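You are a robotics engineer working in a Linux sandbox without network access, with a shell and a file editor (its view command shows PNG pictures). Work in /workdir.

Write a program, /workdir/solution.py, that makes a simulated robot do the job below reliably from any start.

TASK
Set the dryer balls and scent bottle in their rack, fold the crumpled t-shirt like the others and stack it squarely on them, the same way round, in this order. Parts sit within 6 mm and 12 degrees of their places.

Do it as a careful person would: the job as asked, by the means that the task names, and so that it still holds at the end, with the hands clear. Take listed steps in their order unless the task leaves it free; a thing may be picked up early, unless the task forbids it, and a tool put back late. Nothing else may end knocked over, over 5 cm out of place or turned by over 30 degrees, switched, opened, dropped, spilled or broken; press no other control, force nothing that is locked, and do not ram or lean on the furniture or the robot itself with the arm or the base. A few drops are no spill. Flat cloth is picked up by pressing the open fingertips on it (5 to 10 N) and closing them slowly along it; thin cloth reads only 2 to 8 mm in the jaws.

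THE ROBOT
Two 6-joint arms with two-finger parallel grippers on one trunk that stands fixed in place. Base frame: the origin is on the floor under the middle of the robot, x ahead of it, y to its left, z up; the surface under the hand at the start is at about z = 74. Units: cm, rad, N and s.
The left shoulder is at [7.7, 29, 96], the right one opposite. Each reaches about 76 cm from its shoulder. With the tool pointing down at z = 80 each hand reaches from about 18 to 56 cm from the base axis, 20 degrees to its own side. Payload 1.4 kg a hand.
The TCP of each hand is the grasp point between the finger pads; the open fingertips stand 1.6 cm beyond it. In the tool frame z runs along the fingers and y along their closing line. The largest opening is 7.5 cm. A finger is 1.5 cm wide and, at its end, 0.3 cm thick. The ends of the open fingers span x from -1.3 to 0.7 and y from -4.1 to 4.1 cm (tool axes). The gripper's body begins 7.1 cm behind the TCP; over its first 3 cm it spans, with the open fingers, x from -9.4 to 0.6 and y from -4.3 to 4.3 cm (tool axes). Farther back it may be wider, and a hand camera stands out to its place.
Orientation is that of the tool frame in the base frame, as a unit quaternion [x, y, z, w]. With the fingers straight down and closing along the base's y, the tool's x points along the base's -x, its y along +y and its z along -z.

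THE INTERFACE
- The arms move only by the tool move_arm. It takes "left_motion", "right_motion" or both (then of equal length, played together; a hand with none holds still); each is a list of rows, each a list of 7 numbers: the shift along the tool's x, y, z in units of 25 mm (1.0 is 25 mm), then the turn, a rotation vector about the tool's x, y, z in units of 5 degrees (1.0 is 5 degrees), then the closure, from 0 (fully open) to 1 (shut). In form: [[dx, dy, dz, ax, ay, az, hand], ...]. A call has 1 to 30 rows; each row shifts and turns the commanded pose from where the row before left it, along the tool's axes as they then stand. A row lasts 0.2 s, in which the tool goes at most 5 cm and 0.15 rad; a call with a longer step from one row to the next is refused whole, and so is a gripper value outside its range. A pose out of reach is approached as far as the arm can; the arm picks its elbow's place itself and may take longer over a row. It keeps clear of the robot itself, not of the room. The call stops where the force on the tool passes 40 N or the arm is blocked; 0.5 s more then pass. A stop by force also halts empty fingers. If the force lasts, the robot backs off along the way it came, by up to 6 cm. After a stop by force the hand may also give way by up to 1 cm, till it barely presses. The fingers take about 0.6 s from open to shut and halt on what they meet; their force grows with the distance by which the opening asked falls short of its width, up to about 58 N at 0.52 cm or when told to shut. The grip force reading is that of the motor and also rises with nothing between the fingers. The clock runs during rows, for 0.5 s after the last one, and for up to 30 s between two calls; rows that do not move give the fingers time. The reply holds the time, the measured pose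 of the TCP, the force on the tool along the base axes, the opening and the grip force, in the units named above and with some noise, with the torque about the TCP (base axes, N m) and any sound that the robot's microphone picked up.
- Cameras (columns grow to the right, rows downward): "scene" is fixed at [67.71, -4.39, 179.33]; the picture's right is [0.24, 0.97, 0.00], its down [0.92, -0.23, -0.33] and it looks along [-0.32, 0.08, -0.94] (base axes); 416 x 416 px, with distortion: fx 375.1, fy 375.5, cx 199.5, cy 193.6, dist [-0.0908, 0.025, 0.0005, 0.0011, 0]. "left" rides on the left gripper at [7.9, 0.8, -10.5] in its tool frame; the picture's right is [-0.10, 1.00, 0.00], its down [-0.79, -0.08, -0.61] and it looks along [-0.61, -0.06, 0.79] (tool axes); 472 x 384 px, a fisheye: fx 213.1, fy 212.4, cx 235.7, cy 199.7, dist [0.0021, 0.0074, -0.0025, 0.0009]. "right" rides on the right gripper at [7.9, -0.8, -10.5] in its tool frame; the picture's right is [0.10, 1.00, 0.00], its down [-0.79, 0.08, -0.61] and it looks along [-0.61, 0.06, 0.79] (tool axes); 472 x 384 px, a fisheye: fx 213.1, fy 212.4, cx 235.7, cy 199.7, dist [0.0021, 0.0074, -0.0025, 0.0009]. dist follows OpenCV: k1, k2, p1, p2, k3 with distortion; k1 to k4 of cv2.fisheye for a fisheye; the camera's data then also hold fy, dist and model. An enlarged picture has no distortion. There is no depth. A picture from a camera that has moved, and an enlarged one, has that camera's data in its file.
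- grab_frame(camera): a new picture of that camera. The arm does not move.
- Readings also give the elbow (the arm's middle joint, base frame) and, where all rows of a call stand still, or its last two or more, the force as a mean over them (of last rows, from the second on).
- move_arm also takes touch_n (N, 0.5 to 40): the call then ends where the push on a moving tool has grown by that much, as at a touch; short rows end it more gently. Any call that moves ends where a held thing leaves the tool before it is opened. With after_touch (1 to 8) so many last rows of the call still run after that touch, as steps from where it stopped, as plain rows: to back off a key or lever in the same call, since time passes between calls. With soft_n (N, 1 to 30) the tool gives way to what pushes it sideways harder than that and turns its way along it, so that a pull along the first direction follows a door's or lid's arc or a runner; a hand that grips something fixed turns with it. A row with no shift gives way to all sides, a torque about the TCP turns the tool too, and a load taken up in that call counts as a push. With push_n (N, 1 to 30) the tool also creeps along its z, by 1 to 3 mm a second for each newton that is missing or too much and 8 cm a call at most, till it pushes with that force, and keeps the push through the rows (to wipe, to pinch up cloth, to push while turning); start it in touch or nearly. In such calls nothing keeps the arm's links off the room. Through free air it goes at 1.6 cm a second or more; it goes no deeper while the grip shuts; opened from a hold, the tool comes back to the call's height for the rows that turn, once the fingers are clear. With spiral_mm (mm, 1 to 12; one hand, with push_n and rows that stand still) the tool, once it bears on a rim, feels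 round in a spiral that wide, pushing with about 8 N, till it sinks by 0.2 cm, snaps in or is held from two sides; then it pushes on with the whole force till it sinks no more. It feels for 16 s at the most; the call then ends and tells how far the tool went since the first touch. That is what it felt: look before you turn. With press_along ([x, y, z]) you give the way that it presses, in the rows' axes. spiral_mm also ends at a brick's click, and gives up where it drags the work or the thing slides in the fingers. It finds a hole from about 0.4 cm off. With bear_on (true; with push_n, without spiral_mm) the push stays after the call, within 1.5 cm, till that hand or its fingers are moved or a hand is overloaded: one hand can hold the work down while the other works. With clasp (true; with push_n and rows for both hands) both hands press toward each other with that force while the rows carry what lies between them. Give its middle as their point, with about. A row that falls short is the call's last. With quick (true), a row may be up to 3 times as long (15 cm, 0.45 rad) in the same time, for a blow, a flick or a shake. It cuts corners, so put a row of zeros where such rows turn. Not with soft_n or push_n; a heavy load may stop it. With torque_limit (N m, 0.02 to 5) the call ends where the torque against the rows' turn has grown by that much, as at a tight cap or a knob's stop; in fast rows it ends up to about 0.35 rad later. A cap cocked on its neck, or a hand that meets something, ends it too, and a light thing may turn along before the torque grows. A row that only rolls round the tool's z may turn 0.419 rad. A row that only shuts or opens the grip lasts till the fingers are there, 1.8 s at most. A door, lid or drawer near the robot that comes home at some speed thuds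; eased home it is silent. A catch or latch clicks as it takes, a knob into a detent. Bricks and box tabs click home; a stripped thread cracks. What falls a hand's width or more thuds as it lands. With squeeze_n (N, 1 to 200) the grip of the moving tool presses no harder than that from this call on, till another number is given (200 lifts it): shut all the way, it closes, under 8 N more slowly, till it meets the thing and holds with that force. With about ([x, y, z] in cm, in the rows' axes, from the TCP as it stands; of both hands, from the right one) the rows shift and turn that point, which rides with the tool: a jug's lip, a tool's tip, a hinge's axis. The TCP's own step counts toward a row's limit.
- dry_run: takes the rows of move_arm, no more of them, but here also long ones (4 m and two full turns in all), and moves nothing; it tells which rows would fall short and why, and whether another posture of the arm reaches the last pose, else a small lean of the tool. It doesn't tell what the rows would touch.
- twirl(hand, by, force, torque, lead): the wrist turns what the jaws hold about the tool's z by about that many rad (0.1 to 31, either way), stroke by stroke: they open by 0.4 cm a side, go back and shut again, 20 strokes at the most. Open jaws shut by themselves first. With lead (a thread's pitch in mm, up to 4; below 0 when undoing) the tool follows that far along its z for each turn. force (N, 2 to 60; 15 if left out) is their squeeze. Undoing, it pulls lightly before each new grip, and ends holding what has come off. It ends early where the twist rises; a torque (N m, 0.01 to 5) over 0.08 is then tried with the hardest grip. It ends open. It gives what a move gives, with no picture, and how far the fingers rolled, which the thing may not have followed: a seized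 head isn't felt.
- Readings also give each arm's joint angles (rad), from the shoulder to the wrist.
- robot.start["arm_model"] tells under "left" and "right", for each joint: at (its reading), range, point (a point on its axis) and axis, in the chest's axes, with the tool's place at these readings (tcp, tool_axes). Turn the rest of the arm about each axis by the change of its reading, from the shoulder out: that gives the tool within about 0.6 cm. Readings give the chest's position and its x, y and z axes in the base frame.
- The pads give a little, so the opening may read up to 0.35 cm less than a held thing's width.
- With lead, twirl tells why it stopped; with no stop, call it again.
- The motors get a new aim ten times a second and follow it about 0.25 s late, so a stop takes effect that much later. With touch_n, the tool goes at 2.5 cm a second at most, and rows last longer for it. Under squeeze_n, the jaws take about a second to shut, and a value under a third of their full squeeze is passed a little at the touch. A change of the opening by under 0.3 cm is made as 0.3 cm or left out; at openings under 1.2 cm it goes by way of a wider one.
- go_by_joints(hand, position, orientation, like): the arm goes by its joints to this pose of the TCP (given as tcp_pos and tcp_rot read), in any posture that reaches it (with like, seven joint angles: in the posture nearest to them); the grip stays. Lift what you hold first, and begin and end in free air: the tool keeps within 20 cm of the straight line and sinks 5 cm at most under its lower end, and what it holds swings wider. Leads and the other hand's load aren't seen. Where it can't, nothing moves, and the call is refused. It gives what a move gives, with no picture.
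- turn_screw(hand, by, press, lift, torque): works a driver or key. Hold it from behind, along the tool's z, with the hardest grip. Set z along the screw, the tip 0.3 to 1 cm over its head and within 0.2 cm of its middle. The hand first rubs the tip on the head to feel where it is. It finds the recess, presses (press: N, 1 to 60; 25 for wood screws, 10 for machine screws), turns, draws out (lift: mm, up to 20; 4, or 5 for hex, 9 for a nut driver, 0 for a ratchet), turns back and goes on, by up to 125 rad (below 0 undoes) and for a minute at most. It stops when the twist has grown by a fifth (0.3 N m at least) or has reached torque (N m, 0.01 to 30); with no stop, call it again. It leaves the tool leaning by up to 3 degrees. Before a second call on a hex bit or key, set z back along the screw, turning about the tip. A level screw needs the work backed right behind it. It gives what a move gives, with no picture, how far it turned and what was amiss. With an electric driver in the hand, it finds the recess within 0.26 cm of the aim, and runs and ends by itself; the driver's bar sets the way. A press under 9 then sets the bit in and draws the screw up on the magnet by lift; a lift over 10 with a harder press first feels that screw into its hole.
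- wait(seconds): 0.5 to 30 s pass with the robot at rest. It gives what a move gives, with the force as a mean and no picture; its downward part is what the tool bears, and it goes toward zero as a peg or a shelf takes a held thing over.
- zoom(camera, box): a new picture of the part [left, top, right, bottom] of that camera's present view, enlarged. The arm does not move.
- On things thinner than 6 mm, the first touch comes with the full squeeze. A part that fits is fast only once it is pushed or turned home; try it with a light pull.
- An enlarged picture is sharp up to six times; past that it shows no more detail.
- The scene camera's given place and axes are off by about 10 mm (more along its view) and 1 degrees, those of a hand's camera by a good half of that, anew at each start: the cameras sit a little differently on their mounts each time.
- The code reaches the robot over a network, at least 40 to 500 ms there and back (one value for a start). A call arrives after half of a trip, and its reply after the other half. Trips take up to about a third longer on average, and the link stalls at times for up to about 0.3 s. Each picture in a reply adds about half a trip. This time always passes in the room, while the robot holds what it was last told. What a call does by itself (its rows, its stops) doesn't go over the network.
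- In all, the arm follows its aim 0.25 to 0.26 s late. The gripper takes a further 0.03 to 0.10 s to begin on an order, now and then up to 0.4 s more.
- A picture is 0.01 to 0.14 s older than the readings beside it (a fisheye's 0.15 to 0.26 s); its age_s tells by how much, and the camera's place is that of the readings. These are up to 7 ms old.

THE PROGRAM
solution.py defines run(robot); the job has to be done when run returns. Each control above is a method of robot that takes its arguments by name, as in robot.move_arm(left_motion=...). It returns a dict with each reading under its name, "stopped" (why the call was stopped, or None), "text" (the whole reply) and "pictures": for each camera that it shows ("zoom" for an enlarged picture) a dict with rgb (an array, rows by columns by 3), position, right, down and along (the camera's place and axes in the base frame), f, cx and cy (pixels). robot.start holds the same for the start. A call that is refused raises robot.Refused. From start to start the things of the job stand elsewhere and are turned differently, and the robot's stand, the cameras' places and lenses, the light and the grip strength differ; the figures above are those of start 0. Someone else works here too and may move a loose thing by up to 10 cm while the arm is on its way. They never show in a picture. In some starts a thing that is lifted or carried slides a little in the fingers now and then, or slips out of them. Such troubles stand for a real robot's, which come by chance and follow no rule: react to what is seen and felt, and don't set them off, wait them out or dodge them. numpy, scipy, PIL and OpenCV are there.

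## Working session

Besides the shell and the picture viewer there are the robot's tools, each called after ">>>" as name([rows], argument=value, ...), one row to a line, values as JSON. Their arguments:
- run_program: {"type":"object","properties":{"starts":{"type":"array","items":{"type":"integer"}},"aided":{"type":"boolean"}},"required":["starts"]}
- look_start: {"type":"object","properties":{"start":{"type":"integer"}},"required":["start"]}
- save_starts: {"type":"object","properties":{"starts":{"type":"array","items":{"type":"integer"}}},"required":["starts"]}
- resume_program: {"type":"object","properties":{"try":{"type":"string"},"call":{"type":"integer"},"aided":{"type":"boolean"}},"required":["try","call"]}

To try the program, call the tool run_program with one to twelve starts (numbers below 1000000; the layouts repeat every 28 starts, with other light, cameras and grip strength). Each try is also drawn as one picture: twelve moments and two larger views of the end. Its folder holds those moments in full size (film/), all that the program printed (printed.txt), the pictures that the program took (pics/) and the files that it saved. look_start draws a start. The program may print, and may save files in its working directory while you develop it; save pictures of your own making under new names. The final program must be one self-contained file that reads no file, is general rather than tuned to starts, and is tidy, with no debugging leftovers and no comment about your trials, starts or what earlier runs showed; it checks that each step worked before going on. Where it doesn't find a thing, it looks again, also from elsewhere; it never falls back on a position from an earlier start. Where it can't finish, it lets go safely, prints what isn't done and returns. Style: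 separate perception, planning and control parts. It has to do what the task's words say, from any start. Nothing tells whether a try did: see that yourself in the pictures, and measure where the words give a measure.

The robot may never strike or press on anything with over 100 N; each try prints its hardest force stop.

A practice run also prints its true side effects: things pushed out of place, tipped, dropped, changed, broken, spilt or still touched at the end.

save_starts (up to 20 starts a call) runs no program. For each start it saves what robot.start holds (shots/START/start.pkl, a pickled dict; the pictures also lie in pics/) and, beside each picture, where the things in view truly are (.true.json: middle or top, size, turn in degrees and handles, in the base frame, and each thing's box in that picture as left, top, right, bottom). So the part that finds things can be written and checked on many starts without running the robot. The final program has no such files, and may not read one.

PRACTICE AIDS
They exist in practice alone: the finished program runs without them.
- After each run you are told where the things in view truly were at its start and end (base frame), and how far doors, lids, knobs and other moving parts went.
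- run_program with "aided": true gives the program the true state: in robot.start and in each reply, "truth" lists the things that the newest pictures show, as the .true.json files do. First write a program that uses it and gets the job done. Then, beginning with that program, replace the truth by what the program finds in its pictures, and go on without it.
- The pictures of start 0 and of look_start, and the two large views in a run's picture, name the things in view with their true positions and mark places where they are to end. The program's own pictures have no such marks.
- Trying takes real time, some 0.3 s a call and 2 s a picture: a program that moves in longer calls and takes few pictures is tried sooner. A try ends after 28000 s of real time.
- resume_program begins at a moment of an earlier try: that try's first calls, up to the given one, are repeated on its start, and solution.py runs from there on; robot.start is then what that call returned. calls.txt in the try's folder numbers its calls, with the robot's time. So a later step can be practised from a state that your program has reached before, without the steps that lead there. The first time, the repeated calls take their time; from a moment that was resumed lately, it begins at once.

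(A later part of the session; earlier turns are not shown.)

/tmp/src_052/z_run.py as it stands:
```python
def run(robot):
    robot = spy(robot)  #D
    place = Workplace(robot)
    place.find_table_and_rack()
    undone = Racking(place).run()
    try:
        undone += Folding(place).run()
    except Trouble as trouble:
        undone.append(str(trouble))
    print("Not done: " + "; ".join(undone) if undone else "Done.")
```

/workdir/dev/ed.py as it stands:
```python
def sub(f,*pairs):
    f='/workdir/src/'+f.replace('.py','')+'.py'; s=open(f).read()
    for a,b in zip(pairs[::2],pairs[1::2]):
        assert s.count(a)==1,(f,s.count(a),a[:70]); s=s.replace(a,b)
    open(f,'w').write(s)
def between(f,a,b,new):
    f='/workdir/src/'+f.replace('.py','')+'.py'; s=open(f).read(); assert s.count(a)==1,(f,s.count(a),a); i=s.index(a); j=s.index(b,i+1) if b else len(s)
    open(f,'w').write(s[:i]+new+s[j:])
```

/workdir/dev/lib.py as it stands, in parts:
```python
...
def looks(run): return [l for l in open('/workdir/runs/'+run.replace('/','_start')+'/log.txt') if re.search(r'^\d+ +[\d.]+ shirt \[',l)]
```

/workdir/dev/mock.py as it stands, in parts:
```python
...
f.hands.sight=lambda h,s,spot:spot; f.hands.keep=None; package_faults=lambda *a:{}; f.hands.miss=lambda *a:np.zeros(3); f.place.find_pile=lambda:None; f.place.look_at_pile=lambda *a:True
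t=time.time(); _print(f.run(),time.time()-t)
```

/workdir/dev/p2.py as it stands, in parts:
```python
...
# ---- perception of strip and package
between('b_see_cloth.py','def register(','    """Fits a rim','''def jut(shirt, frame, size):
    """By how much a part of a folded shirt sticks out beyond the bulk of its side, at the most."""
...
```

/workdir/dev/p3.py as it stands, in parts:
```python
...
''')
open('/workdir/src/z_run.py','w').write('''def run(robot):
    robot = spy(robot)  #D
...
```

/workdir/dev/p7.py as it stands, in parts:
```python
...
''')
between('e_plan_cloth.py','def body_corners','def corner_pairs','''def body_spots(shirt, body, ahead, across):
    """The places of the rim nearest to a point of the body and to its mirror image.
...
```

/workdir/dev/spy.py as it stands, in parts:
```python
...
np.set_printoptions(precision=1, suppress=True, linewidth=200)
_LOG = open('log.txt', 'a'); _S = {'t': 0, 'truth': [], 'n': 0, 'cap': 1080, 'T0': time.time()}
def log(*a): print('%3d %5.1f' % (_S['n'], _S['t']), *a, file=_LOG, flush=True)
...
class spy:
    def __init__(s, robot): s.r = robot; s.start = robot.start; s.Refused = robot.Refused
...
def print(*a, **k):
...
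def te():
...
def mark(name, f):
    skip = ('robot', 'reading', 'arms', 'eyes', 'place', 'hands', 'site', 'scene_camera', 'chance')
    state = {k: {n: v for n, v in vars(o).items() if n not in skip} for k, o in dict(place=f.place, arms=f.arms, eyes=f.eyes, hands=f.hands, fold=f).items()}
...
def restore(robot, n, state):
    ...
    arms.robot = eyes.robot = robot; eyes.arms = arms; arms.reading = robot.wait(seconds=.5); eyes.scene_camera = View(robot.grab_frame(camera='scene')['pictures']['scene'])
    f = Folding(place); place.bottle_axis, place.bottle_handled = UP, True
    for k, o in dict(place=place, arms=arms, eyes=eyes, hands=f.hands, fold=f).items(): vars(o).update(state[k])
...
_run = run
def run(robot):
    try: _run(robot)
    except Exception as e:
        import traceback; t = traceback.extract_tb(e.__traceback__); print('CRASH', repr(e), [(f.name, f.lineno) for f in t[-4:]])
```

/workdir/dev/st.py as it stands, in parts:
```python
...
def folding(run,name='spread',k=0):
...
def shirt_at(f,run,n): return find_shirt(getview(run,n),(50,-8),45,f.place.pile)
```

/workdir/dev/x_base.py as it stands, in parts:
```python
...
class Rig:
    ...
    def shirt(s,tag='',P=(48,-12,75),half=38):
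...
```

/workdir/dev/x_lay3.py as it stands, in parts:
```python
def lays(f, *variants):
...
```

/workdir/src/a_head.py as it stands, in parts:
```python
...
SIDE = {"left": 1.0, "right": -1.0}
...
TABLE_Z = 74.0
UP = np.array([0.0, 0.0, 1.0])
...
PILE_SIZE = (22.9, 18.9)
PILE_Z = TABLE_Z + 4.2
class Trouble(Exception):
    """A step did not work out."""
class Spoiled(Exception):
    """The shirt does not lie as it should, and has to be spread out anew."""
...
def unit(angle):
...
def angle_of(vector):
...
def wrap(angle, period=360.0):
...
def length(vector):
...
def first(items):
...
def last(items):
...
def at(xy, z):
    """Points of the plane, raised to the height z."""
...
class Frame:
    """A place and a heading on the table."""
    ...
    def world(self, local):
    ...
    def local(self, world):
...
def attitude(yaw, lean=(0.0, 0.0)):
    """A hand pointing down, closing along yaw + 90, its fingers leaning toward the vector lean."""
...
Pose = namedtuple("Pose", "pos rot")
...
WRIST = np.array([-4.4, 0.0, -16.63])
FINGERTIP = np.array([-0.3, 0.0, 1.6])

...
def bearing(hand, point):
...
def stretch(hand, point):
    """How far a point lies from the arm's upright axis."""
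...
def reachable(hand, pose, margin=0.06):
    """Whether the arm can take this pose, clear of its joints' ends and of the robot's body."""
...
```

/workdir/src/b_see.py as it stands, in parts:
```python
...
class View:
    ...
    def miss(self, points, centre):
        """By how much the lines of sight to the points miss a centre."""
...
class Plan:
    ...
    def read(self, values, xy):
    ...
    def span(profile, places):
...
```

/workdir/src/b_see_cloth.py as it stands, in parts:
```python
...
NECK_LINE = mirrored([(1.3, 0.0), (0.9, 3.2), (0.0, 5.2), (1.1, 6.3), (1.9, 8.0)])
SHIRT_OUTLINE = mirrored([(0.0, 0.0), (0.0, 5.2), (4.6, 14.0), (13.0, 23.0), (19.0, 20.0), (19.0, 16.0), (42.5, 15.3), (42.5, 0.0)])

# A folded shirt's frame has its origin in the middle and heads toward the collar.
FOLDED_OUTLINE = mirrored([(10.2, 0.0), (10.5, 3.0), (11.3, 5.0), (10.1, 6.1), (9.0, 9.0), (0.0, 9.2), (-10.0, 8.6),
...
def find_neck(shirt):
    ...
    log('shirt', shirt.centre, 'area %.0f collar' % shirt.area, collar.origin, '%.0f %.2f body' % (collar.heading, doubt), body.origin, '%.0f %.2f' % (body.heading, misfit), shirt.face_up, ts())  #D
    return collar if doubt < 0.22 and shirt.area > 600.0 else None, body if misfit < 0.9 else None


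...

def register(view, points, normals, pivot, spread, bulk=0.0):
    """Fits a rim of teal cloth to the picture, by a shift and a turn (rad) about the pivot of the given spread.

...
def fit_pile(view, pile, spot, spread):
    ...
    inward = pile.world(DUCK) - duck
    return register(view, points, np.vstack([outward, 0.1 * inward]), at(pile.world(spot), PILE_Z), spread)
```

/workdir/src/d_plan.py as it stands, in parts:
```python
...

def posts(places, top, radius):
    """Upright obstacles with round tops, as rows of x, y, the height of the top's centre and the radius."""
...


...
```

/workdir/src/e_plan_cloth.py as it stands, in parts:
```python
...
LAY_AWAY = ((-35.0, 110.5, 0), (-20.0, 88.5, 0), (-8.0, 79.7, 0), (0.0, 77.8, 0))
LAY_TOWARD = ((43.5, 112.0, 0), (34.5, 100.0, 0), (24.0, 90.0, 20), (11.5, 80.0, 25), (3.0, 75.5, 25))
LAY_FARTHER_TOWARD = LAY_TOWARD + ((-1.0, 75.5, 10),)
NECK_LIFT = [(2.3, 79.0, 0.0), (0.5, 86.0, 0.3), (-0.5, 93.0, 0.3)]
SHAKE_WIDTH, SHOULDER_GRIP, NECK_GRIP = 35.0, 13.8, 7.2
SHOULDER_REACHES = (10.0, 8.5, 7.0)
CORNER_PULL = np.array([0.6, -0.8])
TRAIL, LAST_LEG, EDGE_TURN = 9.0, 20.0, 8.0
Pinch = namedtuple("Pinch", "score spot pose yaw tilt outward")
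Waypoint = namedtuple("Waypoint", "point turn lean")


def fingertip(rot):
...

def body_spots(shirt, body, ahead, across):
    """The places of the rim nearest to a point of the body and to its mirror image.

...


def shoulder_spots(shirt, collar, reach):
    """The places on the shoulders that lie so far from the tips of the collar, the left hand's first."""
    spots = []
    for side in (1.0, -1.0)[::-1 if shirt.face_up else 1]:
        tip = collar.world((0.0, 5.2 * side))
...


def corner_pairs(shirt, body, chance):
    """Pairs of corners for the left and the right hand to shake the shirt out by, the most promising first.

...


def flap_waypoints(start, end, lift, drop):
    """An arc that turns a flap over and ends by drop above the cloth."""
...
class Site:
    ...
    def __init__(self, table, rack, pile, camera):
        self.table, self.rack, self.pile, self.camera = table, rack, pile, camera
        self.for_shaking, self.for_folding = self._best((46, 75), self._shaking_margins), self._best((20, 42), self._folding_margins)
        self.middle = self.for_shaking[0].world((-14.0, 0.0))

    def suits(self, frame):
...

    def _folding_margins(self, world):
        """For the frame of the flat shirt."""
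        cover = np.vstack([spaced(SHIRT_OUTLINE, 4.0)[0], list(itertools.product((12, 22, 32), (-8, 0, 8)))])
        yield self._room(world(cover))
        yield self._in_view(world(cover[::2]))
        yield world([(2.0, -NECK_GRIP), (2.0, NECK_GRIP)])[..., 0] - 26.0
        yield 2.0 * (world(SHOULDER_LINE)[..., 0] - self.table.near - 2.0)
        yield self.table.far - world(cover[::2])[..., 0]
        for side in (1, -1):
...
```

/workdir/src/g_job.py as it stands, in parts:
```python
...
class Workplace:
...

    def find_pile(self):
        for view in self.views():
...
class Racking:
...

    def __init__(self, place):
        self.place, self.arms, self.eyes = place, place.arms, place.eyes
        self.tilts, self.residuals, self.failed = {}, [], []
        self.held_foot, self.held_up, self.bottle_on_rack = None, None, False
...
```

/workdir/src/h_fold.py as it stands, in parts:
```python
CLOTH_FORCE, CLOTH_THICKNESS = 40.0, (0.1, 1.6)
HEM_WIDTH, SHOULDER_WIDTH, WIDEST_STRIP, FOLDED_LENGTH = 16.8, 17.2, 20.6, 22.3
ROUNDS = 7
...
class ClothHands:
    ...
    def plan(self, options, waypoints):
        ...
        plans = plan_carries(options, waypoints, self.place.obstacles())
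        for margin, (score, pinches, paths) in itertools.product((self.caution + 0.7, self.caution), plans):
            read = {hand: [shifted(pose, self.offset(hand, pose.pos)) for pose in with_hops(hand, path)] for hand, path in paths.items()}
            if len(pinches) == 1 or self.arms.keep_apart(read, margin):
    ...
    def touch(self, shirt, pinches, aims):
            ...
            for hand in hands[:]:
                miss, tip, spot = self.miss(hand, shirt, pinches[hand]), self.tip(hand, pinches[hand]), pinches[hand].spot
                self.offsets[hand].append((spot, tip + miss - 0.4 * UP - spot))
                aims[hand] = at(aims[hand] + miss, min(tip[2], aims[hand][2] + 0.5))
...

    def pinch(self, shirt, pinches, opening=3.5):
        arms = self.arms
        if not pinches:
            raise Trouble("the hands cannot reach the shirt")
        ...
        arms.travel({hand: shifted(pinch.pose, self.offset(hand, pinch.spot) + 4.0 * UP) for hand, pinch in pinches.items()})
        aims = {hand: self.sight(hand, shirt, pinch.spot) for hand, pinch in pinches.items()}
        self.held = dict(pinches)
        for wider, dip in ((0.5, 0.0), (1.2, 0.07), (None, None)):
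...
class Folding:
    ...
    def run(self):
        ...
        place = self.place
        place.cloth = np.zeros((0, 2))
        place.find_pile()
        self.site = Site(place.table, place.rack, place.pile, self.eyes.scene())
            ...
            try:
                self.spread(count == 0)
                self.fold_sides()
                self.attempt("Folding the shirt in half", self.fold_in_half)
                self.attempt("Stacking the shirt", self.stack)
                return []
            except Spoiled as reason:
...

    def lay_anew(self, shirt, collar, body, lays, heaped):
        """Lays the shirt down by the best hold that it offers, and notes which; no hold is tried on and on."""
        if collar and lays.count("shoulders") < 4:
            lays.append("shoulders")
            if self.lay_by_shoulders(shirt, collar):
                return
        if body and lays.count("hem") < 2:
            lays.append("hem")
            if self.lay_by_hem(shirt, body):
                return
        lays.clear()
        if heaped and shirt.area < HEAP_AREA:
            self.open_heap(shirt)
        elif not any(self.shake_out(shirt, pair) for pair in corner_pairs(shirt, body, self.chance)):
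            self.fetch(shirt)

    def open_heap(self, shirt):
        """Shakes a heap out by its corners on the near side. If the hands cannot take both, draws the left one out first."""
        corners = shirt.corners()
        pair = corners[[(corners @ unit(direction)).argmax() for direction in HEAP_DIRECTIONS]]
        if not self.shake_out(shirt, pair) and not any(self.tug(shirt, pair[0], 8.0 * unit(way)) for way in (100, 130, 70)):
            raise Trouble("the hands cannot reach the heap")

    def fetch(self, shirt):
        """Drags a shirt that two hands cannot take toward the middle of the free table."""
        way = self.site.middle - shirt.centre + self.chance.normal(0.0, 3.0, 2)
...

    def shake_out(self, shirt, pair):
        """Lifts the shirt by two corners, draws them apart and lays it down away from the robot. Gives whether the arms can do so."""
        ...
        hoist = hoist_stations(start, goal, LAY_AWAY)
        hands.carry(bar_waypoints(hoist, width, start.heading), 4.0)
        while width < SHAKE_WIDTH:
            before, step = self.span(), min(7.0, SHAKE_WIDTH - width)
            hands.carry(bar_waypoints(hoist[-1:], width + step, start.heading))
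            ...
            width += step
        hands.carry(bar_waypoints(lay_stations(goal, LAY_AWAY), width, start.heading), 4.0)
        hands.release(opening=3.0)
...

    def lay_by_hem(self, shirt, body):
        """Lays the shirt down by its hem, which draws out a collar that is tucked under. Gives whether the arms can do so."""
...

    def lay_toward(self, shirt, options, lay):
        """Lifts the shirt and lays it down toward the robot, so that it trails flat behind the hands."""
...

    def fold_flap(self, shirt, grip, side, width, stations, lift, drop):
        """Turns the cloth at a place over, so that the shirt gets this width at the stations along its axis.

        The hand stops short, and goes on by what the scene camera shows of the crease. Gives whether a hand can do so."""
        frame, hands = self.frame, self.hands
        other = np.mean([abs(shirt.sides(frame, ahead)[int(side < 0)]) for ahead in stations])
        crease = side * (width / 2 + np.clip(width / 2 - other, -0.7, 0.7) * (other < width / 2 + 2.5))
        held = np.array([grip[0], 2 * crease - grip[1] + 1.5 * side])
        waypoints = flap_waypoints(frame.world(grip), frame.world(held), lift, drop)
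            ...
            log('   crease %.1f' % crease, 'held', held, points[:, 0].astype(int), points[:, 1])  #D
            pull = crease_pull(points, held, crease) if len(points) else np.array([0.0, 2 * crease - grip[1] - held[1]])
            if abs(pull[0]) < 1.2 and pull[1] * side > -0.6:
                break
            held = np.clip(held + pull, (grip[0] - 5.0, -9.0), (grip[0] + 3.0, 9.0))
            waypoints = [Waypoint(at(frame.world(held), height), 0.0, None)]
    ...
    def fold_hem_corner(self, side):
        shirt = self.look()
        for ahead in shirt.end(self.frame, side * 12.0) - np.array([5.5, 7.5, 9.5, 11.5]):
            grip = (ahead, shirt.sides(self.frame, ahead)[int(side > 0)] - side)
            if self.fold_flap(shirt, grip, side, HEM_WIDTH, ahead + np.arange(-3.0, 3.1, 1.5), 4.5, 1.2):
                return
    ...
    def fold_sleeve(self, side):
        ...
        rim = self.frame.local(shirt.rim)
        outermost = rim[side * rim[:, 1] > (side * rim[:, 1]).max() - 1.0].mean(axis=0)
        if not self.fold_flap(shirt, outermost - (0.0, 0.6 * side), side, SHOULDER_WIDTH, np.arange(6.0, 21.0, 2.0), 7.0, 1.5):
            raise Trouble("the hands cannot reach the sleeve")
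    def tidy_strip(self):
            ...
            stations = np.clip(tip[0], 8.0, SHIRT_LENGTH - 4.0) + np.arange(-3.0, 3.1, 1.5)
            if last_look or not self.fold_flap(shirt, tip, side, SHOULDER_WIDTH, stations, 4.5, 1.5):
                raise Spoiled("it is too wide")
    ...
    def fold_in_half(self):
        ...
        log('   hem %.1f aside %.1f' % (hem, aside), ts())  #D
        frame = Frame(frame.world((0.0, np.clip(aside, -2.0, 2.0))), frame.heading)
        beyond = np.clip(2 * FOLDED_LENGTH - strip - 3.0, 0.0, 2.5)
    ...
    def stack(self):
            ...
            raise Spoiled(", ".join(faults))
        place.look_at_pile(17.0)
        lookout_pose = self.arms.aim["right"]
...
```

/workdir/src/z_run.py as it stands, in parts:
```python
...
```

```bash
cd /workdir/dev; cat > e62.py <<'E'
from ed import *
# ---- planning
sub('e_plan_cloth','''LAY_TOWARD = ''','''LAY_FAR_AWAY = ((-43.0, 119.0, 0), (-30.0, 106.5, 0), (-15.0, 91.0, 0), (-5.0, 81.0, 0), (0.0, 77.8, 0))
LAY_TOWARD = ''','''LAY_FARTHER_TOWARD = LAY_TOWARD + ((-1.0, 75.5, 10),)
''','','CORNER_PULL = np.array([0.6, -0.8])','CORNER_PULL, NECK_SLIDE = np.array([0.3, 0.1]), 0.7',
'Waypoint = namedtuple("Waypoint", "point turn lean")\n','Waypoint = namedtuple("Waypoint", "point turn lean")\nHold = namedtuple("Hold", "name spots lay")\n')
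between('e_plan_cloth','def body_spots(','def shoulder_spots(','')
sub('e_plan_cloth','''    """The places on the shoulders that lie so far from the tips of the collar, the left hand's first."""
    spots = []
    for side in (1.0, -1.0)[::-1 if shirt.face_up else 1]:''','''    """The places on the shoulders that lie so far from the tips of the collar, the left hand's first."""
    spots = []
    for side in SIDE.values():''')
between('e_plan_cloth','def corner_pairs(','def flap_waypoints(','''def body_holds(shirt, body):
    """Holds at the hem and at the sides of a shirt that lies roughly open, the most promising first.

    A lay away from the robot turns the shirt over if it lies ahead of the hands; it should end face down."""
    def spots(*places):
        return [shirt.nearest(body.world(place)) for place in places]

    def ends_face_up(hold):
        bar, _ = bar_frame(dict(zip(SIDE, hold.spots)))
        return shirt.face_up != (bar.local(shirt.centre)[0] > 0)

    hems = [Hold(name, spots((ahead, 18.0 * side), (ahead, -18.0 * side)), LAY_FAR_AWAY)
            for name, ahead in (("hem", 45.0), ("hips", 36.5)) for side in (1, -1)]
    sides = [Hold("side", spots((14.0, 26.0 * side), (45.0, 18.0 * side))[::order], LAY_AWAY) for order in (1, -1) for side in (1, -1)]
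    return [hold for hold in hems[:2] + sides + hems[2:] if not ends_face_up(hold)] + list(filter(ends_face_up, sides))


def corner_holds(shirt, chance):
    """Holds at any two corners, rather neighbours and rather near ones."""
    corners = sorted(shirt.corners(), key=lambda corner: angle_of(corner - shirt.centre))
    pairs = [(skip + chance.uniform(0.0, 1.2) + 0.035 * (corner + corners[k - skip])[0], corner, corners[k - skip])
             for skip in (1, 2) for k, corner in enumerate(corners) if skip < len(corners)]
    return [Hold("corners", sorted(pair, key=last, reverse=True), lay)
            for _, *pair in sorted(pairs, key=first) for lay in (LAY_FAR_AWAY, LAY_AWAY)]


def stretched_sleeve(grip):
    """Where a place on a sleeve's upper edge (in the shirt's frame) lies when the sleeve is spread out."""
    side = np.sign(grip[1])
    way = (grip[0], side * grip[1] - 5.2)
    return ((0.0, 5.2) + min(length(way), 21.0) * unit(max(angle_of(way), 57.0))) * (1, side)


''')
sub('e_plan_cloth','''        self.for_shaking, self.for_folding = self._best((46, 75), self._shaking_margins), self._best((20, 42), self._folding_margins)
        self.middle = self.for_shaking[0].world((-14.0, 0.0))
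''','''        self.for_folding = self._best((20, 42), self._folding_margins)
        self.for_lay = {LAY_AWAY: self._best((46, 75), self._shaking_margins), LAY_FAR_AWAY: self._best((60, 78), self._drawing_margins)}
        self.middle = self.for_lay[LAY_AWAY][0].world((-14.0, 0.0))
''','''    def _folding_margins(self, world):''','''    def _drawing_margins(self, world):
        """For the frame in which a lay ends that draws the shirt out lengthwise by its hem."""
        cover = SHIRT_OUTLINE - (SHIRT_LENGTH, 0.0)
        yield self._room(world(spaced(cover, 4.0)[0])) + 1.0
        yield self._in_view(world(cover))
        yield 0.7 * (world(cover)[..., 0] - self.table.near - 1.0)
        yield self.table.far - world(cover)[..., 0]
        for hand, side in SIDE.items():
            yield 2.0 * (69.0 - stretch(hand, world((0.0, side * BODY_HALF))))
            yield world((LAY_FAR_AWAY[0][0], side * BODY_HALF))[..., 0] - 24.0

    def _folding_margins(self, world):''')
sub('d_plan','''def posts(places''','''def overlook(hand, point):
    """A pose that holds the hand's camera high and as straight above a point as the arm allows."""
    out, yaw = unit(bearing(hand, point)), bearing(hand, point) - 100.0 * SIDE[hand]
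    for back, lean in itertools.product(range(0, 30, 2), range(0, 41, 8)):
        rot = attitude(yaw, lean * out - 9.0 * unit(yaw))
        pose = Pose(point + at(-back * out, 32.0) - rot @ HAND_CAMERA, rot)
        if reachable(hand, pose, 0.1):
            return pose
    return lookout(hand, point, 25.0)


def posts(places''')
sub('a_head','FINGERTIP = np.array([-0.3, 0.0, 1.6])','FINGERTIP, HAND_CAMERA = np.array([-0.3, 0.0, 1.6]), np.array([7.9, 0.0, -10.5])')
# ---- perception
sub('b_see_cloth','body if misfit < 0.9 else None','body if misfit < 1.35 else None')
sub('b_see_cloth','''def register(view''','''def outline_from_above(view, frame, z):
    """How far the cloth at the height z reaches back and right, and ahead and left, in a frame; and where its print lies."""
    plan = Plan(view, frame.origin, 24.0, z, 0.25)
    labels, count = ndimage.label(cloth_mask(plan) & plan.seen)
    if count == 0:
        raise Trouble("the pile is not seen")
    cloth = Silhouette(plan, ndimage.binary_fill_holes(labels == 1 + np.bincount(labels.ravel())[1:].argmax()))
    return np.percentile(frame.local(cloth.rim), (2, 98), axis=0), frame.local(cloth.print_centre) if cloth.face_up else None


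def register(view''')
# ---- job
sub('g_job','''    def find_pile(self):''','''    def overlook_pile(self):
        """The right hand's view of the pile from high above."""
        self.arms.travel({"right": overlook("right", at(self.pile.origin, PILE_Z))})
        return self.eyes.hand("right")

    def find_pile(self):''')
sub('h_fold','16.8, 17.2, 20.6, 22.3','15.8, 16.8, 20.0, 22.3',
'''        for margin, (score, pinches, paths) in itertools.product((self.caution + 0.7, self.caution), plans):
''','''        plans = [plan for plan in plans if len(options) == 1 or min(map(arm_gap, *last(plan).values())) > -2.0]
        for margin, (score, pinches, paths) in itertools.product((self.caution + 0.7, self.caution), plans):
''',
'''                miss, tip, spot = self.miss(hand, shirt, pinches[hand]), self.tip(hand, pinches[hand]), pinches[hand].spot
''','''                miss = self.miss(hand, shirt, pinches[hand]) if shirt else np.zeros(3)
                tip, spot = self.tip(hand, pinches[hand]), pinches[hand].spot
''',
'''    def pinch(self, shirt, pinches, opening=3.5):
''','''    def pinch(self, shirt, pinches, opening=3.5):
        """Takes hold of the cloth. The shirt's silhouette, if there is one, guides the hands."""
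''',
'''        aims = {hand: self.sight(hand, shirt, pinch.spot) for hand, pinch in pinches.items()}
''','''        aims = {hand: self.sight(hand, shirt, pinch.spot) if shirt else pinch.spot for hand, pinch in pinches.items()}
''',
'''    def __init__(self, place):
        self.place, self.arms, self.eyes, self.hands = place, place.arms, place.eyes, ClothHands(place)
''','''    def __init__(self, place, racking):
        self.place, self.racking, self.arms, self.eyes, self.hands = place, racking, place.arms, place.eyes, ClothHands(place)
''','''        place.cloth = np.zeros((0, 2))
        place.find_pile()''','''        place.find_pile()''',
'''                self.spread(count == 0)
''','''                self.spread(count == 0)
                self.racking.mend()
''','''                self.attempt("Stacking the shirt", self.stack)
''','''                self.square_up(*self.attempt("Stacking the shirt", self.stack))
''')
between('h_fold','    def lay_anew(','    def fetch(','''    def lay_anew(self, shirt, collar, body, lays, heaped):
        """Lays the shirt down by the best hold that it offers, and notes which; no hold is tried on and on."""
        if collar and not shirt.face_up and lays[-4:] != ["shoulders"] * 4:
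            lays.append("shoulders")
            if self.lay_by_shoulders(shirt, collar):
                return
            lays.pop()
        if heaped and shirt.area < HEAP_AREA:
            return self.open_heap(shirt)
        holds = body_holds(shirt, collar or body) if collar or body else []
        for hold in [hold for hold in holds if lays[-4:].count(hold.name) < 2 + (hold.name == "side")] + corner_holds(shirt, self.chance):
            lays.append(hold.name)
            if self.shake_out(shirt, hold):
                return
            lays.pop()
        self.fetch(shirt)

    def open_heap(self, shirt):
        """Shakes a heap out by its corners on the near side. If the hands cannot take both, draws the left one out first."""
        corners = shirt.corners()
        hold = Hold("heap", corners[[(corners @ unit(direction)).argmax() for direction in HEAP_DIRECTIONS]], LAY_AWAY)
        if not self.shake_out(shirt, hold) and not any(self.tug(shirt, hold.spots[0], 8.0 * unit(way)) for way in (100, 130, 70)):
            raise Trouble("the hands cannot reach the heap")

''')
between('h_fold','    def shake_out(','        hands.carry(bar_waypoints(hoist, width','''    def shake_out(self, shirt, hold):
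        """Lifts the shirt by a hold, draws the hands apart and lays it down away from the robot. Gives whether the arms can do so."""
        if not 10.0 < length(hold.spots[0] - hold.spots[1]) < 42.0:
            return False
        hands, widest = self.hands, SHAKE_WIDTH if hold.lay == LAY_AWAY else 2 * BODY_HALF + 1.0
        options = {hand: self.edge_options(hand, shirt, spot, 0.9, 50) for hand, spot in zip(SIDE, hold.spots)}
        pinches, goal = self.plan_lay(options, self.site.for_lay[hold.lay][:3], hold.lay, widest)
        if pinches is None:
            return False
        log('  hold', hold.name, 'long' if hold.lay != LAY_AWAY else 'short')  #D
        hands.pinch(shirt, pinches, 3.0)
        start, width = bar_frame({hand: pinch.spot for hand, pinch in pinches.items()})
        hoist = hoist_stations(start, goal, hold.lay)
''')
sub('h_fold','''        while width < SHAKE_WIDTH:
            before, step = self.span(), min(7.0, SHAKE_WIDTH - width)''','''        while width < widest:
            before, step = self.span(), min(7.0, widest - width)''','lay_stations(goal, LAY_AWAY)','lay_stations(goal, hold.lay)')
between('h_fold','    def lay_by_hem(','    def lay_toward(','')
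sub('h_fold','''    def fold_flap(self, shirt, grip, side, width, stations, lift, drop):
        """Turns the cloth at a place over, so that the shirt gets this width at the stations along its axis.

        The hand stops short, and goes on by what the scene camera shows of the crease. Gives whether a hand can do so."""''',
'''    def fold_flap(self, shirt, grip, flat, width, stations, lift, drop):
        """Turns the cloth at the place grip over, so that the shirt gets this width at the stations along its axis.

        The hand goes toward the mirror image of flat, which is where that place would lie on a smooth shirt.
        It stops short, and goes on by what the scene camera shows of the crease. Gives whether a hand can do so."""''',
'''        frame, hands = self.frame, self.hands
        other''','''        frame, hands, side = self.frame, self.hands, np.sign(grip[1])
        other''',
'np.clip(width / 2 - other, -0.7, 0.7) * (other < width / 2 + 2.5))','np.clip(width / 2 + 0.7 - other, -0.7, 0.7) * (other < width / 2 + 3.0))',
'held = np.array([grip[0], 2 * crease - grip[1] + 1.5 * side])','held = np.array([flat[0], 2 * crease - flat[1] + 1.2 * side])',
'np.array([0.0, 2 * crease - grip[1] - held[1]])','np.array([0.0, 2 * crease - flat[1] - held[1]])',
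'(grip[0] - 5.0, -9.0), (grip[0] + 3.0, 9.0))','(flat[0] - 3.5, -7.0), (flat[0] + 2.5, 7.0))',
'self.fold_flap(shirt, grip, side, HEM_WIDTH,','self.fold_flap(shirt, grip, grip, HEM_WIDTH,',
'np.array([5.5, 7.5, 9.5, 11.5])','np.array([6.0, 7.5, 9.5, 11.5])',
'''        outermost = rim[side * rim[:, 1] > (side * rim[:, 1]).max() - 1.0].mean(axis=0)
        if not self.fold_flap(shirt, outermost - (0.0, 0.6 * side), side, SHOULDER_WIDTH,''',
'''        grip = rim[side * rim[:, 1] > (side * rim[:, 1]).max() - 1.0].mean(axis=0) - (0.0, 0.6 * side)
        if not self.fold_flap(shirt, grip, stretched_sleeve(grip), SHOULDER_WIDTH,''',
'self.fold_flap(shirt, tip, side, SHOULDER_WIDTH','self.fold_flap(shirt, tip, tip, SHOULDER_WIDTH',
'np.clip(aside, -2.0, 2.0))), frame.heading)','np.clip(aside, -2.0, 2.0) + NECK_SLIDE)), frame.heading)')
between('h_fold','''        place.look_at_pile(17.0)''',None,'''        if not place.look_at_pile(17.0):
            place.find_pile()
        bare = place.overlook_pile()
        rim = package.local(shirt.rim)
        grip = rim[(rim @ (1.0, 1.0)).argmin()] + (1.5, 1.5)
        log('   grip', grip)  #D
        waypoints = {"right": square_drag(package, grip, place.pile)}
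        options = self.options("right", package.world(grip), package.heading + angle_of(grip), 10)
        hands.pinch(shirt, hands.plan({"right": options}, waypoints)[1], 4.5)
        hands.offsets["right"].append((at(place.pile.origin, TABLE_Z), np.zeros(3)))
        hands.carry(waypoints, settle=True)
        self.arms.shift({"right": -1.0 * UP})
        hands.release(opening=3.7)
        mark('stacked', self)  #D
        return bare, size, package.local(shirt.print_centre)

    def square_up(self, bare, size, duck):
        """Draws the shirt on the pile into its place if it lies beside it; failing that, takes it off again.

        bare is a view of the pile without it; size and the place of the print are those that it had on the table."""
        for last_look in (False, False, True):
            shift, fault = stack_fault(bare, self.place.overlook_pile(), self.place.pile, size, duck)
            log('over', shift, '%.1f' % fault, te())  #D
            if fault < self.leeway:
                return
            if last_look or not 1.0 < length(shift) < 7.0:
                break
            way = -shift / length(shift)
            grip = shift + way / np.abs(way / (size / 2 - 1.8)).max()
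            with contextlib.suppress(Spoiled):
                self.attempt("Squaring the shirt", self.draw_on_pile, grip, [at(self.place.pile.world(grip - shift + 0.5 * way), PILE_Z + 2.5)])
        corner = np.clip(shift, -4.0, 4.0) + (size / 2 - 3.0) * (-1, 1)
        aside, middle = self.place.pile.world(corner + (0.0, 14.0)), self.site.middle + (0.0, 10.0)
        self.attempt("Taking the shirt off the pile", self.draw_on_pile, corner, [at(aside, PILE_Z + 7.0), at(middle, PILE_Z), at(middle, CLOTH_Z + 2.0)])
        raise Spoiled("it did not lie square on the pile")

    def draw_on_pile(self, grip, points):
        """Pinches the shirt on the pile at a place of the pile's frame, and draws it through the points."""
        pile, hands = self.place.pile, self.hands
        spot = at(pile.world(grip), PILE_Z + 1.0)
        options = pinch_options("right", spot, pile.heading + angle_of(grip), 50, np.zeros((0, 4)), 0.0)
        waypoints = {"right": [Waypoint(point, 0.0, None) for point in [spot + 1.5 * UP] + points]}
        hands.pinch(None, hands.plan({"right": options}, waypoints)[1])
        hands.carry(waypoints, settle=True)
        hands.release(opening=3.5)


''')
sub('b_see_cloth','''    return register(view, points, np.vstack([outward, 0.1 * inward]), at(pile.world(spot), PILE_Z), spread)
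''','''    return register(view, points, np.vstack([outward, 0.1 * inward]), at(pile.world(spot), PILE_Z), spread)


def stack_fault(bare, stacked, pile, size, duck):
    """How far the shirt lies beside the pile's middle, and by how much it is beyond the limits of a square stack.

    bare and stacked are views from one place, before and after; the shirt has this size and its print at the place duck."""
    frame = find_duck(bare, pile.origin, 6.0, PILE_Z)[0] or pile
    middle, turn, _ = fit_pile(bare, Frame(frame.origin, pile.heading), (0.0, 0.0), (1.5, 1.5, 0.7, 0.05, 0.05, 0.07))
    frame = Frame(middle, pile.heading + angle_of(turn[:, 0]))
    edges, _ = outline_from_above(bare, frame, middle[2] - 0.5)
    overhangs = (outline_from_above(stacked, frame, middle[2] + 1.3)[0] - edges) * [[-1.0], [1.0]]
    seen = outline_from_above(stacked, frame, middle[2] + 3.5)[1]
    shift = np.full(2, 9.0) if seen is None else seen - duck
    log('   overhangs', overhangs.ravel(), 'edges', edges.ravel())  #D
    return shift, max(overhangs.max() - 2.1, (np.abs(shift) + np.abs(size - PILE_SIZE) / 2).max() - 2.5)
''')
open('/workdir/src/z_run.py','w').write('''def run(robot):
    robot = spy(robot)  #D
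    place, undone = Workplace(robot), {}
    racking = Racking(place)
    for name, stage in (("finding the rack", place.find_table_and_rack), ("racking", racking.run),
                        ("folding", Folding(place, racking).run), ("racking", racking.mend)):
        try:
            undone[name] = stage() or []
        except (Trouble, robot.Refused) as trouble:
            undone[name] = [f"{name} ({trouble})"]
            place.arms.let_go_gently()
            if place.rack is None:
                break
    place.arms.park()
    undone = sum(undone.values(), [])
    print("Not done: " + "; ".join(undone) if undone else "Done.")
''')
E
python3 e62.py; sed -i "s/'cap': 1080/'cap': 1300/; s/f = Folding(place);/f = Folding(place, Racking(place));/; s/'site', 'scene_camera'/'site', 'racking', 'scene_camera'/" spy.py; cat st.py; sed -i "s/^t=time.time(); _print(f.run/f.racking.mend=lambda:[]; f.place.overlook_pile=lambda:f.arms.travel({'right':overlook('right',at(f.place.pile.origin,PILE_Z))}); _F=iter([(np.array([2.,-2.]),1.),(np.array([0.,3.]),1.),(np.array([0.,3.]),1.)]); stack_fault=lambda *a:next(_F); ROUNDS=1\n&/" mock.py; python3 mock.py 2>&1 | tail -32 | cut -c1-180
```

```text
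exec(open('/workdir/dev/lib.py').read())
class Obj: pass
def state(run,name='spread',k=0):
    L=[l for l in open('/workdir/runs/'+run.replace('/','_start')+'/marks.txt') if l.startswith(name+' ')]
    return eval(L[k].split(' ',2)[2])
class Hands(ClothHands):
    def __init__(s,place): s.place=place; s.offsets={h:[] for h in SIDE}; s.held={}
    def plan(s,options,waypoints):
        r=plan_carries(options,waypoints,s.place.obstacles())
        if not r: return -math.inf,None,None
        s.paths=r[0][2]; s.gap=min(map(arm_gap,*s.paths.values())) if len(options)==2 else 9
        return r[0] if s.gap>2.5 else (-math.inf,None,None)
def folding(run,name='spread',k=0):
    S=state(run,name,k); p=Workplace.__new__(Workplace); vars(p).update(S['place']); f=Folding.__new__(Folding); vars(f).update(S['fold']); f.place=p; f.hands=Hands(p); f.chance=np.random.default_rng(0)
    f.site=Site(p.table,p.rack,p.pile,View(cam.load(int(run.split('/')[1]))['pictures']['scene'])); return f
def shirt_at(f,run,n): return find_shirt(getview(run,n),(50,-8),45,f.place.pile)
 86   0.0    shut [0.2, 0.2]
 87   0.0    carried {'left': (array([-0., -0.,  0.]), 0.2), 'right': (array([0., 0., 0.]), 0.2)}
 87   0.0    hem 32.1 aside -0.5 
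 88   0.0    carried {'left': (array([-0., -0.,  0.]), 0.2), 'right': (array([0., 0., 0.]), 0.2)}
LOOK 280
 90   0.0 PRINT LOOK 280
 90   0.0 package [53.5 -4.2] 9.6 size [22.2 20.8] fill 0.88 
 90   0.0    passage [4.0, 4.0] enough 4.0
 91   0.0    grip [-8.7 -7.8]
 91   0.0    direction 24
 92   0.0   pinch {'right': (array([ 46.2, -13.3]), -38, 0, 0.9)}
 97   0.0    press 1 {'right': 'lag 1.2 F 0'}
 98   0.0    shut [0.2]
100   0.0    carried {'right': (array([ 0., -0.,  0.]), 0.2)}
104   0.0 over [ 2. -2.] 1.0 
104   0.0   pinch {'right': (array([ 49.5, -47.1]), 405, 0, 0.9)}
113   0.0    press 5 {'right': 'lag 0.4 F 0'}
114   0.0    shut [0.2]
115   0.0    carried {'right': (array([ 0., -0.,  0.]), 0.2)}
118   0.0 over [0. 3.] 1.0 
118   0.0   pinch {'right': (array([ 56.3, -59.2]), 360, 31, 0.6)}
127   0.0    press 5 {'right': 'lag 1.2 F 0'}
128   0.0    shut [0.2]
129   0.0    carried {'right': (array([ 0., -0.,  0.]), 0.2)}
132   0.0 over [0. 3.] 1.0 
132   0.0   pinch {'right': (array([ 48. , -43.3]), 398, 0, 0.9)}
141   0.0    press 5 {'right': 'lag 0.0 F 0'}
142   0.0    shut [0.2]
143   0.0    carried {'right': (array([0., 0., 0.]), 0.2)}
Folding the shirt anew: it did not lie square on the pile.
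145   0.0 PRINT Folding the shirt anew: it did not lie square on the pile.
['the shirt is not folded and stacked'] 9.853357553482056
```

```bash
cd /workdir/dev; cat > t51.py <<'E'
exec(open('/workdir/dev/st.py').read())
import sys
from multiprocessing import Pool
class Got(Exception): pass
def job(r):
    f=folding(r); f.mishaps=0; out=[r+' long site %s %.0f'%(f.site.for_lay[LAY_FAR_AWAY][0].origin,f.site.for_lay[LAY_FAR_AWAY][0].heading)]
    def pinch(shirt,p,*a): raise Got({h:(q.spot[:2].round().tolist(),q.tilt) for h,q in p.items()})
    f.hands.pinch=pinch
    for k,l in enumerate(looks(r)):
        if k<3: continue
        shirt=shirt_at(f,r,int(l.split()[0]))
        if shirt is None: continue
        collar,body=find_neck(shirt); lays=[]; t=time.time(); fr=collar or body
        try: f.lay_anew(shirt,collar,body,lays,False); g=None
        except Got as e: g=e.args[0]
        except Trouble as e: g=e
        out.append('  %2d area %4.0f %s %s %s -> %s %s %.0fs'%(k,shirt.area,'C' if collar else 'B' if body else '-','%4.0f'%wrap(fr.heading) if fr else '    ','up' if shirt.face_up else 'dn',lays,g,time.time()-t))
    return '\n'.join(out)
with Pool(4) as p:
    for o in p.imap(job,sys.argv[1:]): print(o)
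E
nproc; timeout 560 python3 t51.py 060/2 060/5 060/13 060/18 060/22
```

```text
2multiprocessing.pool.RemoteTraceback: 
"""
Traceback (most recent call last):
  File "/workdir/dev/t51.py", line 13, in job
    collar,body=find_neck(shirt); lays=[]; t=time.time(); fr=collar or body
                ~~~~~~~~~^^^^^^^
  File "/workdir/src/b_see_cloth.py", line 160, in find_neck
    log('shirt', shirt.centre, 'area %.0f collar' % shirt.area, collar.origin, '%.0f %.2f body' % (collar.heading, doubt), body.origin, '%.0f %.2f' % (body.heading, misfit), shirt.face_up, ts())  #D
                                                                                                                                                                                             ^^
NameError: name 'ts' is not defined
"""

The above exception was the direct cause of the following exception:

Traceback (most recent call last):
  File "/workdir/dev/t51.py", line 20, in <module>
    for o in p.imap(job,sys.argv[1:]): print(o)
             ~~~~~~^^^^^^^^^^^^^^^^^^
NameError: name 'ts' is not defined
```

```bash
cd /workdir/dev; echo "ts=te=tb=lambda *a:''" >> st.py; sed -i 's/Pool(4)/Pool(2)/' t51.py; timeout 570 python3 t51.py 060/2 060/5 060/13 060/18
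```

```text
060/2 long site [70.5 -7.5] 5
   3 area  396 -      up -> ['corners'] {'left': ([57.0, -5.0], 38), 'right': ([39.0, -9.0], -31)} 1s
   4 area  586 -      up -> ['corners'] {'left': ([47.0, 1.0], 0), 'right': ([48.0, -25.0], 0)} 2s
   5 area 1279 B   12 dn -> ['hips'] {'left': ([63.0, 7.0], 38), 'right': ([70.0, -23.0], 41)} 1s
   6 area 1288 B    5 dn -> ['hips'] {'left': ([64.0, 6.0], 38), 'right': ([66.0, -24.0], 31)} 1s
   7 area 1291 B    4 dn -> ['hem'] {'left': ([66.0, 6.0], 41), 'right': ([71.0, -24.0], 41)} 0s
   8 area 1295 B    5 dn -> ['hem'] {'left': ([66.0, 6.0], 41), 'right': ([71.0, -24.0], 41)} 0s
   9 area 1260 C -178 up -> ['hips'] {'left': ([31.0, -10.0], 0), 'right': ([33.0, -41.0], 0)} 6s
  10 area 1233 C -170 up -> ['hips'] {'left': ([29.0, -12.0], 0), 'right': ([34.0, -41.0], 0)} 6s
  11 area 1200 -      dn -> ['corners'] {'left': ([37.0, -2.0], 38), 'right': ([65.0, -9.0], 41)} 2s
  12 area 1388 C  -64 dn -> ['shoulders'] {'left': ([56.0, 8.0], 24), 'right': ([33.0, -5.0], 12)} 2s
  13 area 1404 C   20 dn -> ['shoulders'] {'left': ([31.0, -11.0], 0), 'right': ([38.0, -39.0], 0)} 3s
060/5 long site [70.5 -1.5] 0
   3 area  483 -      dn -> ['corners'] {'left': ([45.0, -8.0], 24), 'right': ([37.0, -22.0], -12)} 3s
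   4 area 1022 C  133 up -> ['side'] {'left': ([28.0, -20.0], 24), 'right': ([39.0, -47.0], 0)} 6s
   5 area 1382 C   85 dn -> ['side'] {'left': ([34.0, -12.0], 12), 'right': ([31.0, -36.0], 0)} 8s
   6 area 1202 B  107 up -> ['side'] {'left': ([35.0, -21.0], 31), 'right': ([37.0, -46.0], 0)} 1s
   7 area 1187 B   99 dn -> ['side'] {'left': ([35.0, -15.0], 12), 'right': ([33.0, -39.0], 0)} 7s
   8 area 1347 C   90 up -> ['side'] {'left': ([34.0, -12.0], 12), 'right': ([31.0, -37.0], 0)} 2s
   9 area 1266 B   95 dn -> ['side'] {'left': ([35.0, -12.0], 0), 'right': ([32.0, -38.0], -12)} 6s
  10 area 1266 B   95 dn -> ['side'] {'left': ([35.0, -12.0], 0), 'right': ([32.0, -38.0], -12)} 6s
  11 area 1266 B   95 dn -> ['side'] {'left': ([36.0, -12.0], 12), 'right': ([32.0, -38.0], 0)} 6s
  12 area 1325 B   98 up -> ['side'] {'left': ([34.0, -14.0], 12), 'right': ([35.0, -42.0], 0)} 2s
  13 area 1263 B   97 dn -> ['side'] {'left': ([36.0, -13.0], 12), 'right': ([39.0, -40.0], 0)} 6s
  14 area 1255 C  110 dn -> [] {'right': ([61.0, -34.0], -31)} 1s
  15 area 1242 B  107 dn -> ['side'] {'left': ([39.0, -16.0], 24), 'right': ([46.0, -43.0], 0)} 2s
  16 area 1220 B  106 up -> ['side'] {'left': ([34.0, -19.0], 24), 'right': ([39.0, -44.0], 0)} 1s
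060/13 long site [ 70.5 -12. ] 10
   3 area  387 -      up -> ['corners'] {'left': ([40.0, -13.0], 24), 'right': ([44.0, -30.0], 0)} 2s
   4 area  561 -      dn -> ['corners'] {'left': ([41.0, -9.0], 0), 'right': ([48.0, -32.0], 0)} 7s
   5 area 1064 -      dn -> ['corners'] {'left': ([34.0, -2.0], 12), 'right': ([33.0, -36.0], 0)} 1s
   6 area  981 -      dn -> ['corners'] {'left': ([37.0, 3.0], 12), 'right': ([35.0, -27.0], 0)} 2s
   7 area 1294 B    4 dn -> ['corners'] {'left': ([32.0, -2.0], 0), 'right': ([36.0, -41.0], 0)} 6s
   8 area 1051 -      dn -> ['corners'] {'left': ([33.0, -3.0], 12), 'right': ([35.0, -32.0], 0)} 2s
   9 area 1245 B    9 dn -> ['corners'] {'left': ([34.0, 0.0], 31), 'right': ([64.0, -0.0], 41)} 2s
  10 area 1388 C -167 up -> ['corners'] {'left': ([53.0, 2.0], 38), 'right': ([64.0, -11.0], 38)} 5s
  11 area 1286 C -165 up -> ['corners'] {'left': ([40.0, -0.0], 0), 'right': ([29.0, -39.0], 0)} 6s
  12 area 1110 -      dn -> ['corners'] {'left': ([35.0, 0.0], 12), 'right': ([33.0, -39.0], 0)} 5s
  13 area 1112 -      dn -> ['corners'] {'left': ([33.0, -1.0], 12), 'right': ([34.0, -32.0], 0)} 2s
  14 area 1208 B    5 dn -> [] {'right': ([41.0, -38.0], 0)} 1s
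  15 area 1143 C  163 up -> ['hips'] {'left': ([39.0, -7.0], 12), 'right': ([36.0, -37.0], 0)} 7s
  16 area 1236 C   26 dn -> ['shoulders'] {'left': ([35.0, -15.0], 12), 'right': ([48.0, -39.0], 0)} 1s
  17 area 1311 C   10 dn -> ['shoulders'] {'left': ([31.0, -10.0], 0), 'right': ([37.0, -37.0], 0)} 2s
060/18 long site [ 70.5 -12. ] 10
   3 area  434 -      up -> ['corners'] {'left': ([38.0, -16.0], 24), 'right': ([40.0, -32.0], 0)} 2s
   4 area  597 -      dn -> ['corners'] {'left': ([46.0, -6.0], 24), 'right': ([48.0, -31.0], 0)} 2s
   5 area 1255 B    6 dn -> [] {'right': ([39.0, -43.0], 0)} 1s
   6 area 1152 C -172 up -> ['hem'] {'left': ([31.0, -7.0], 12), 'right': ([33.0, -37.0], 0)} 2s
   7 area 1099 -      dn -> ['corners'] {'left': ([40.0, -2.0], 12), 'right': ([35.0, -40.0], 0)} 5s
   8 area  722 -      up -> ['corners'] {'left': ([33.0, -13.0], 12), 'right': ([37.0, -34.0], -12)} 2s
   9 area 1064 -      dn -> ['corners'] {'left': ([41.0, -14.0], 38), 'right': ([38.0, -25.0], -31)} 2s
  10 area  998 -      up -> ['corners'] {'left': ([34.0, -9.0], 0), 'right': ([43.0, -38.0], 0)} 6s
  11 area  929 C   56 dn -> ['shoulders'] {'left': ([38.0, -25.0], 38), 'right': ([59.0, -40.0], 24)} 0s
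  12 area 1111 C   -1 dn -> ['shoulders'] {'left': ([34.0, -9.0], 0), 'right': ([36.0, -35.0], 0)} 2s
```

```bash
cd /workdir/dev; cat > e63.py <<'E'
from ed import *
between('e_plan_cloth','    hems = [Hold(name','def corner_holds(','''    hems, hips, yokes = ([Hold(name, spots((left, 18.0 * side), (right, -18.0 * side)), LAY_FAR_AWAY) for left, right in aheads for side in (1, -1)]
                         for name, aheads in (("hem", [(45, 45)]), ("hips", [(45, 34), (34, 45), (36, 36), (45, 28), (28, 38)]), ("yoke", [(2, 2)])))
    sides = [Hold("side", spots((14.0, 26.0 * side), (45.0, 18.0 * side))[::order], LAY_AWAY) for order in (1, -1) for side in (1, -1)]
    return list(itertools.filterfalse(ends_face_up, hems + sides + hips)) + list(filter(ends_face_up, yokes + sides))


''')
sub('e_plan_cloth','''        cover = SHIRT_OUTLINE - (SHIRT_LENGTH, 0.0)
        yield self._room(world(spaced(cover, 4.0)[0])) + 1.0
        yield self._in_view(world(cover))
''','''        cover = SHIRT_COVER - (SHIRT_LENGTH, 0.0)
        yield self._room(world(cover)) + 1.0
        yield self._in_view(world(cover[::2]))
''','''        cover = np.vstack([spaced(SHIRT_OUTLINE, 4.0)[0], list(itertools.product((12, 22, 32), (-8, 0, 8)))])
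        yield self._room(world(cover))
        yield self._in_view(world(cover[::2]))
''','''        yield self._room(world(SHIRT_COVER))
        yield self._in_view(world(SHIRT_COVER[::2]))
''','yield self.table.far - world(cover[::2])[..., 0]','yield self.table.far - world(SHIRT_COVER[::2])[..., 0]',
'self._best((60, 78), self._drawing','self._best((55, 78), self._drawing')
sub('b_see_cloth','''(42.5, 15.3), (42.5, 0.0)])
''','''(42.5, 15.3), (42.5, 0.0)])
SHIRT_COVER = np.vstack([spaced(SHIRT_OUTLINE, 4.0)[0], list(itertools.product((12, 22, 32), (-8, 0, 8)))])
''')
E
python3 e63.py; sed -i 's/s.gap>2.5/s.gap>0.5/' st.py; timeout 570 python3 t51.py 060/5 060/13 060/18 060/22 | grep -v " -   "
```

```text
060/5 long site [ 61. -18.] 60
   4 area 1022 C  133 up -> ['side'] {'left': ([28.0, -20.0], 24), 'right': ([39.0, -47.0], 0)} 4s
   5 area 1382 C   85 dn -> ['side'] {'left': ([34.0, -12.0], 12), 'right': ([31.0, -36.0], 0)} 18s
   6 area 1202 B  107 up -> ['side'] {'left': ([35.0, -21.0], 31), 'right': ([37.0, -46.0], 0)} 1s
   7 area 1187 B   99 dn -> ['side'] {'left': ([35.0, -15.0], 12), 'right': ([33.0, -39.0], 0)} 19s
   8 area 1347 C   90 up -> ['side'] {'left': ([34.0, -12.0], 12), 'right': ([31.0, -37.0], 0)} 2s
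   9 area 1266 B   95 dn -> ['side'] {'left': ([35.0, -12.0], 0), 'right': ([32.0, -38.0], -12)} 16s
  10 area 1266 B   95 dn -> ['side'] {'left': ([35.0, -12.0], 0), 'right': ([32.0, -38.0], -12)} 16s
  11 area 1266 B   95 dn -> ['side'] {'left': ([36.0, -12.0], 12), 'right': ([32.0, -38.0], 0)} 16s
  12 area 1325 B   98 up -> ['side'] {'left': ([34.0, -14.0], 12), 'right': ([35.0, -42.0], 0)} 2s
  13 area 1263 B   97 dn -> ['side'] {'left': ([36.0, -13.0], 12), 'right': ([39.0, -40.0], 0)} 16s
  14 area 1255 C  110 dn -> [] {'right': ([61.0, -34.0], 31)} 2s
  15 area 1242 B  107 dn -> ['side'] {'left': ([39.0, -16.0], 24), 'right': ([46.0, -43.0], 0)} 3s
  16 area 1220 B  106 up -> ['side'] {'left': ([34.0, -19.0], 24), 'right': ([39.0, -44.0], 0)} 1s
060/13 long site [ 71.5 -10.5] 10
   7 area 1294 B    4 dn -> ['hips'] {'left': ([57.0, -1.0], 31), 'right': ([69.0, -30.0], 38)} 1s
   9 area 1245 B    9 dn -> ['hips'] {'left': ([61.0, -1.0], 38), 'right': ([68.0, -30.0], 41)} 0s
  10 area 1388 C -167 up -> ['hips'] {'left': ([30.0, -9.0], 12), 'right': ([29.0, -40.0], 0)} 2s
  11 area 1286 C -165 up -> ['hips'] {'left': ([32.0, -8.0], 0), 'right': ([30.0, -39.0], 0)} 2s
  14 area 1208 B    5 dn -> ['hips'] {'left': ([63.0, 1.0], 38), 'right': ([68.0, -27.0], 38)} 0s
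  15 area 1143 C  163 up -> ['hem'] {'left': ([35.0, -7.0], 12), 'right': ([36.0, -37.0], 0)} 2s
  16 area 1236 C   26 dn -> ['shoulders'] {'left': ([35.0, -15.0], 12), 'right': ([48.0, -39.0], 0)} 1s
  17 area 1311 C   10 dn -> ['shoulders'] {'left': ([31.0, -10.0], 0), 'right': ([37.0, -37.0], 0)} 3s
060/18 long site [ 70.  -13.5] 10
   5 area 1255 B    6 dn -> ['hips'] {'left': ([56.0, -5.0], 31), 'right': ([69.0, -34.0], 38)} 1s
   6 area 1152 C -172 up -> ['hem'] {'left': ([31.0, -7.0], 12), 'right': ([33.0, -37.0], 0)} 2s
  11 area  929 C   56 dn -> ['shoulders'] {'left': ([38.0, -25.0], 38), 'right': ([59.0, -40.0], 24)} 1s
  12 area 1111 C   -1 dn -> ['shoulders'] {'left': ([34.0, -9.0], 0), 'right': ([36.0, -35.0], 0)} 3s
060/22 long site [70.  3.] 0
   3 area 1253 C  -56 dn -> ['shoulders'] {'left': ([56.0, 21.0], 12), 'right': ([33.0, 6.0], 12)} 1s
   4 area 1390 C    4 dn -> ['shoulders'] {'left': ([30.0, 17.0], 0), 'right': ([31.0, -11.0], 0)} 2s
  10 area 1205 C -178 dn -> ['side'] {'left': ([49.0, 26.0], 0), 'right': ([33.0, 8.0], 0)} 2s
  11 area 1135 C  -58 up -> ['side'] {'left': ([37.0, -4.0], 24), 'right': ([50.0, -13.0], 0)} 2s
  12 area 1156 B   80 dn -> ['side'] {'left': ([41.0, 20.0], 0), 'right': ([32.0, -1.0], 12)} 6s
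  13 area 1108 B   -1 up -> ['corners'] {'left': ([32.0, -1.0], 38), 'right': ([41.0, -12.0], 0)} 10s
  15 area  880 C  -56 up -> ['side'] {'left': ([39.0, -5.0], 24), 'right': ([55.0, -16.0], 12)} 2s
```

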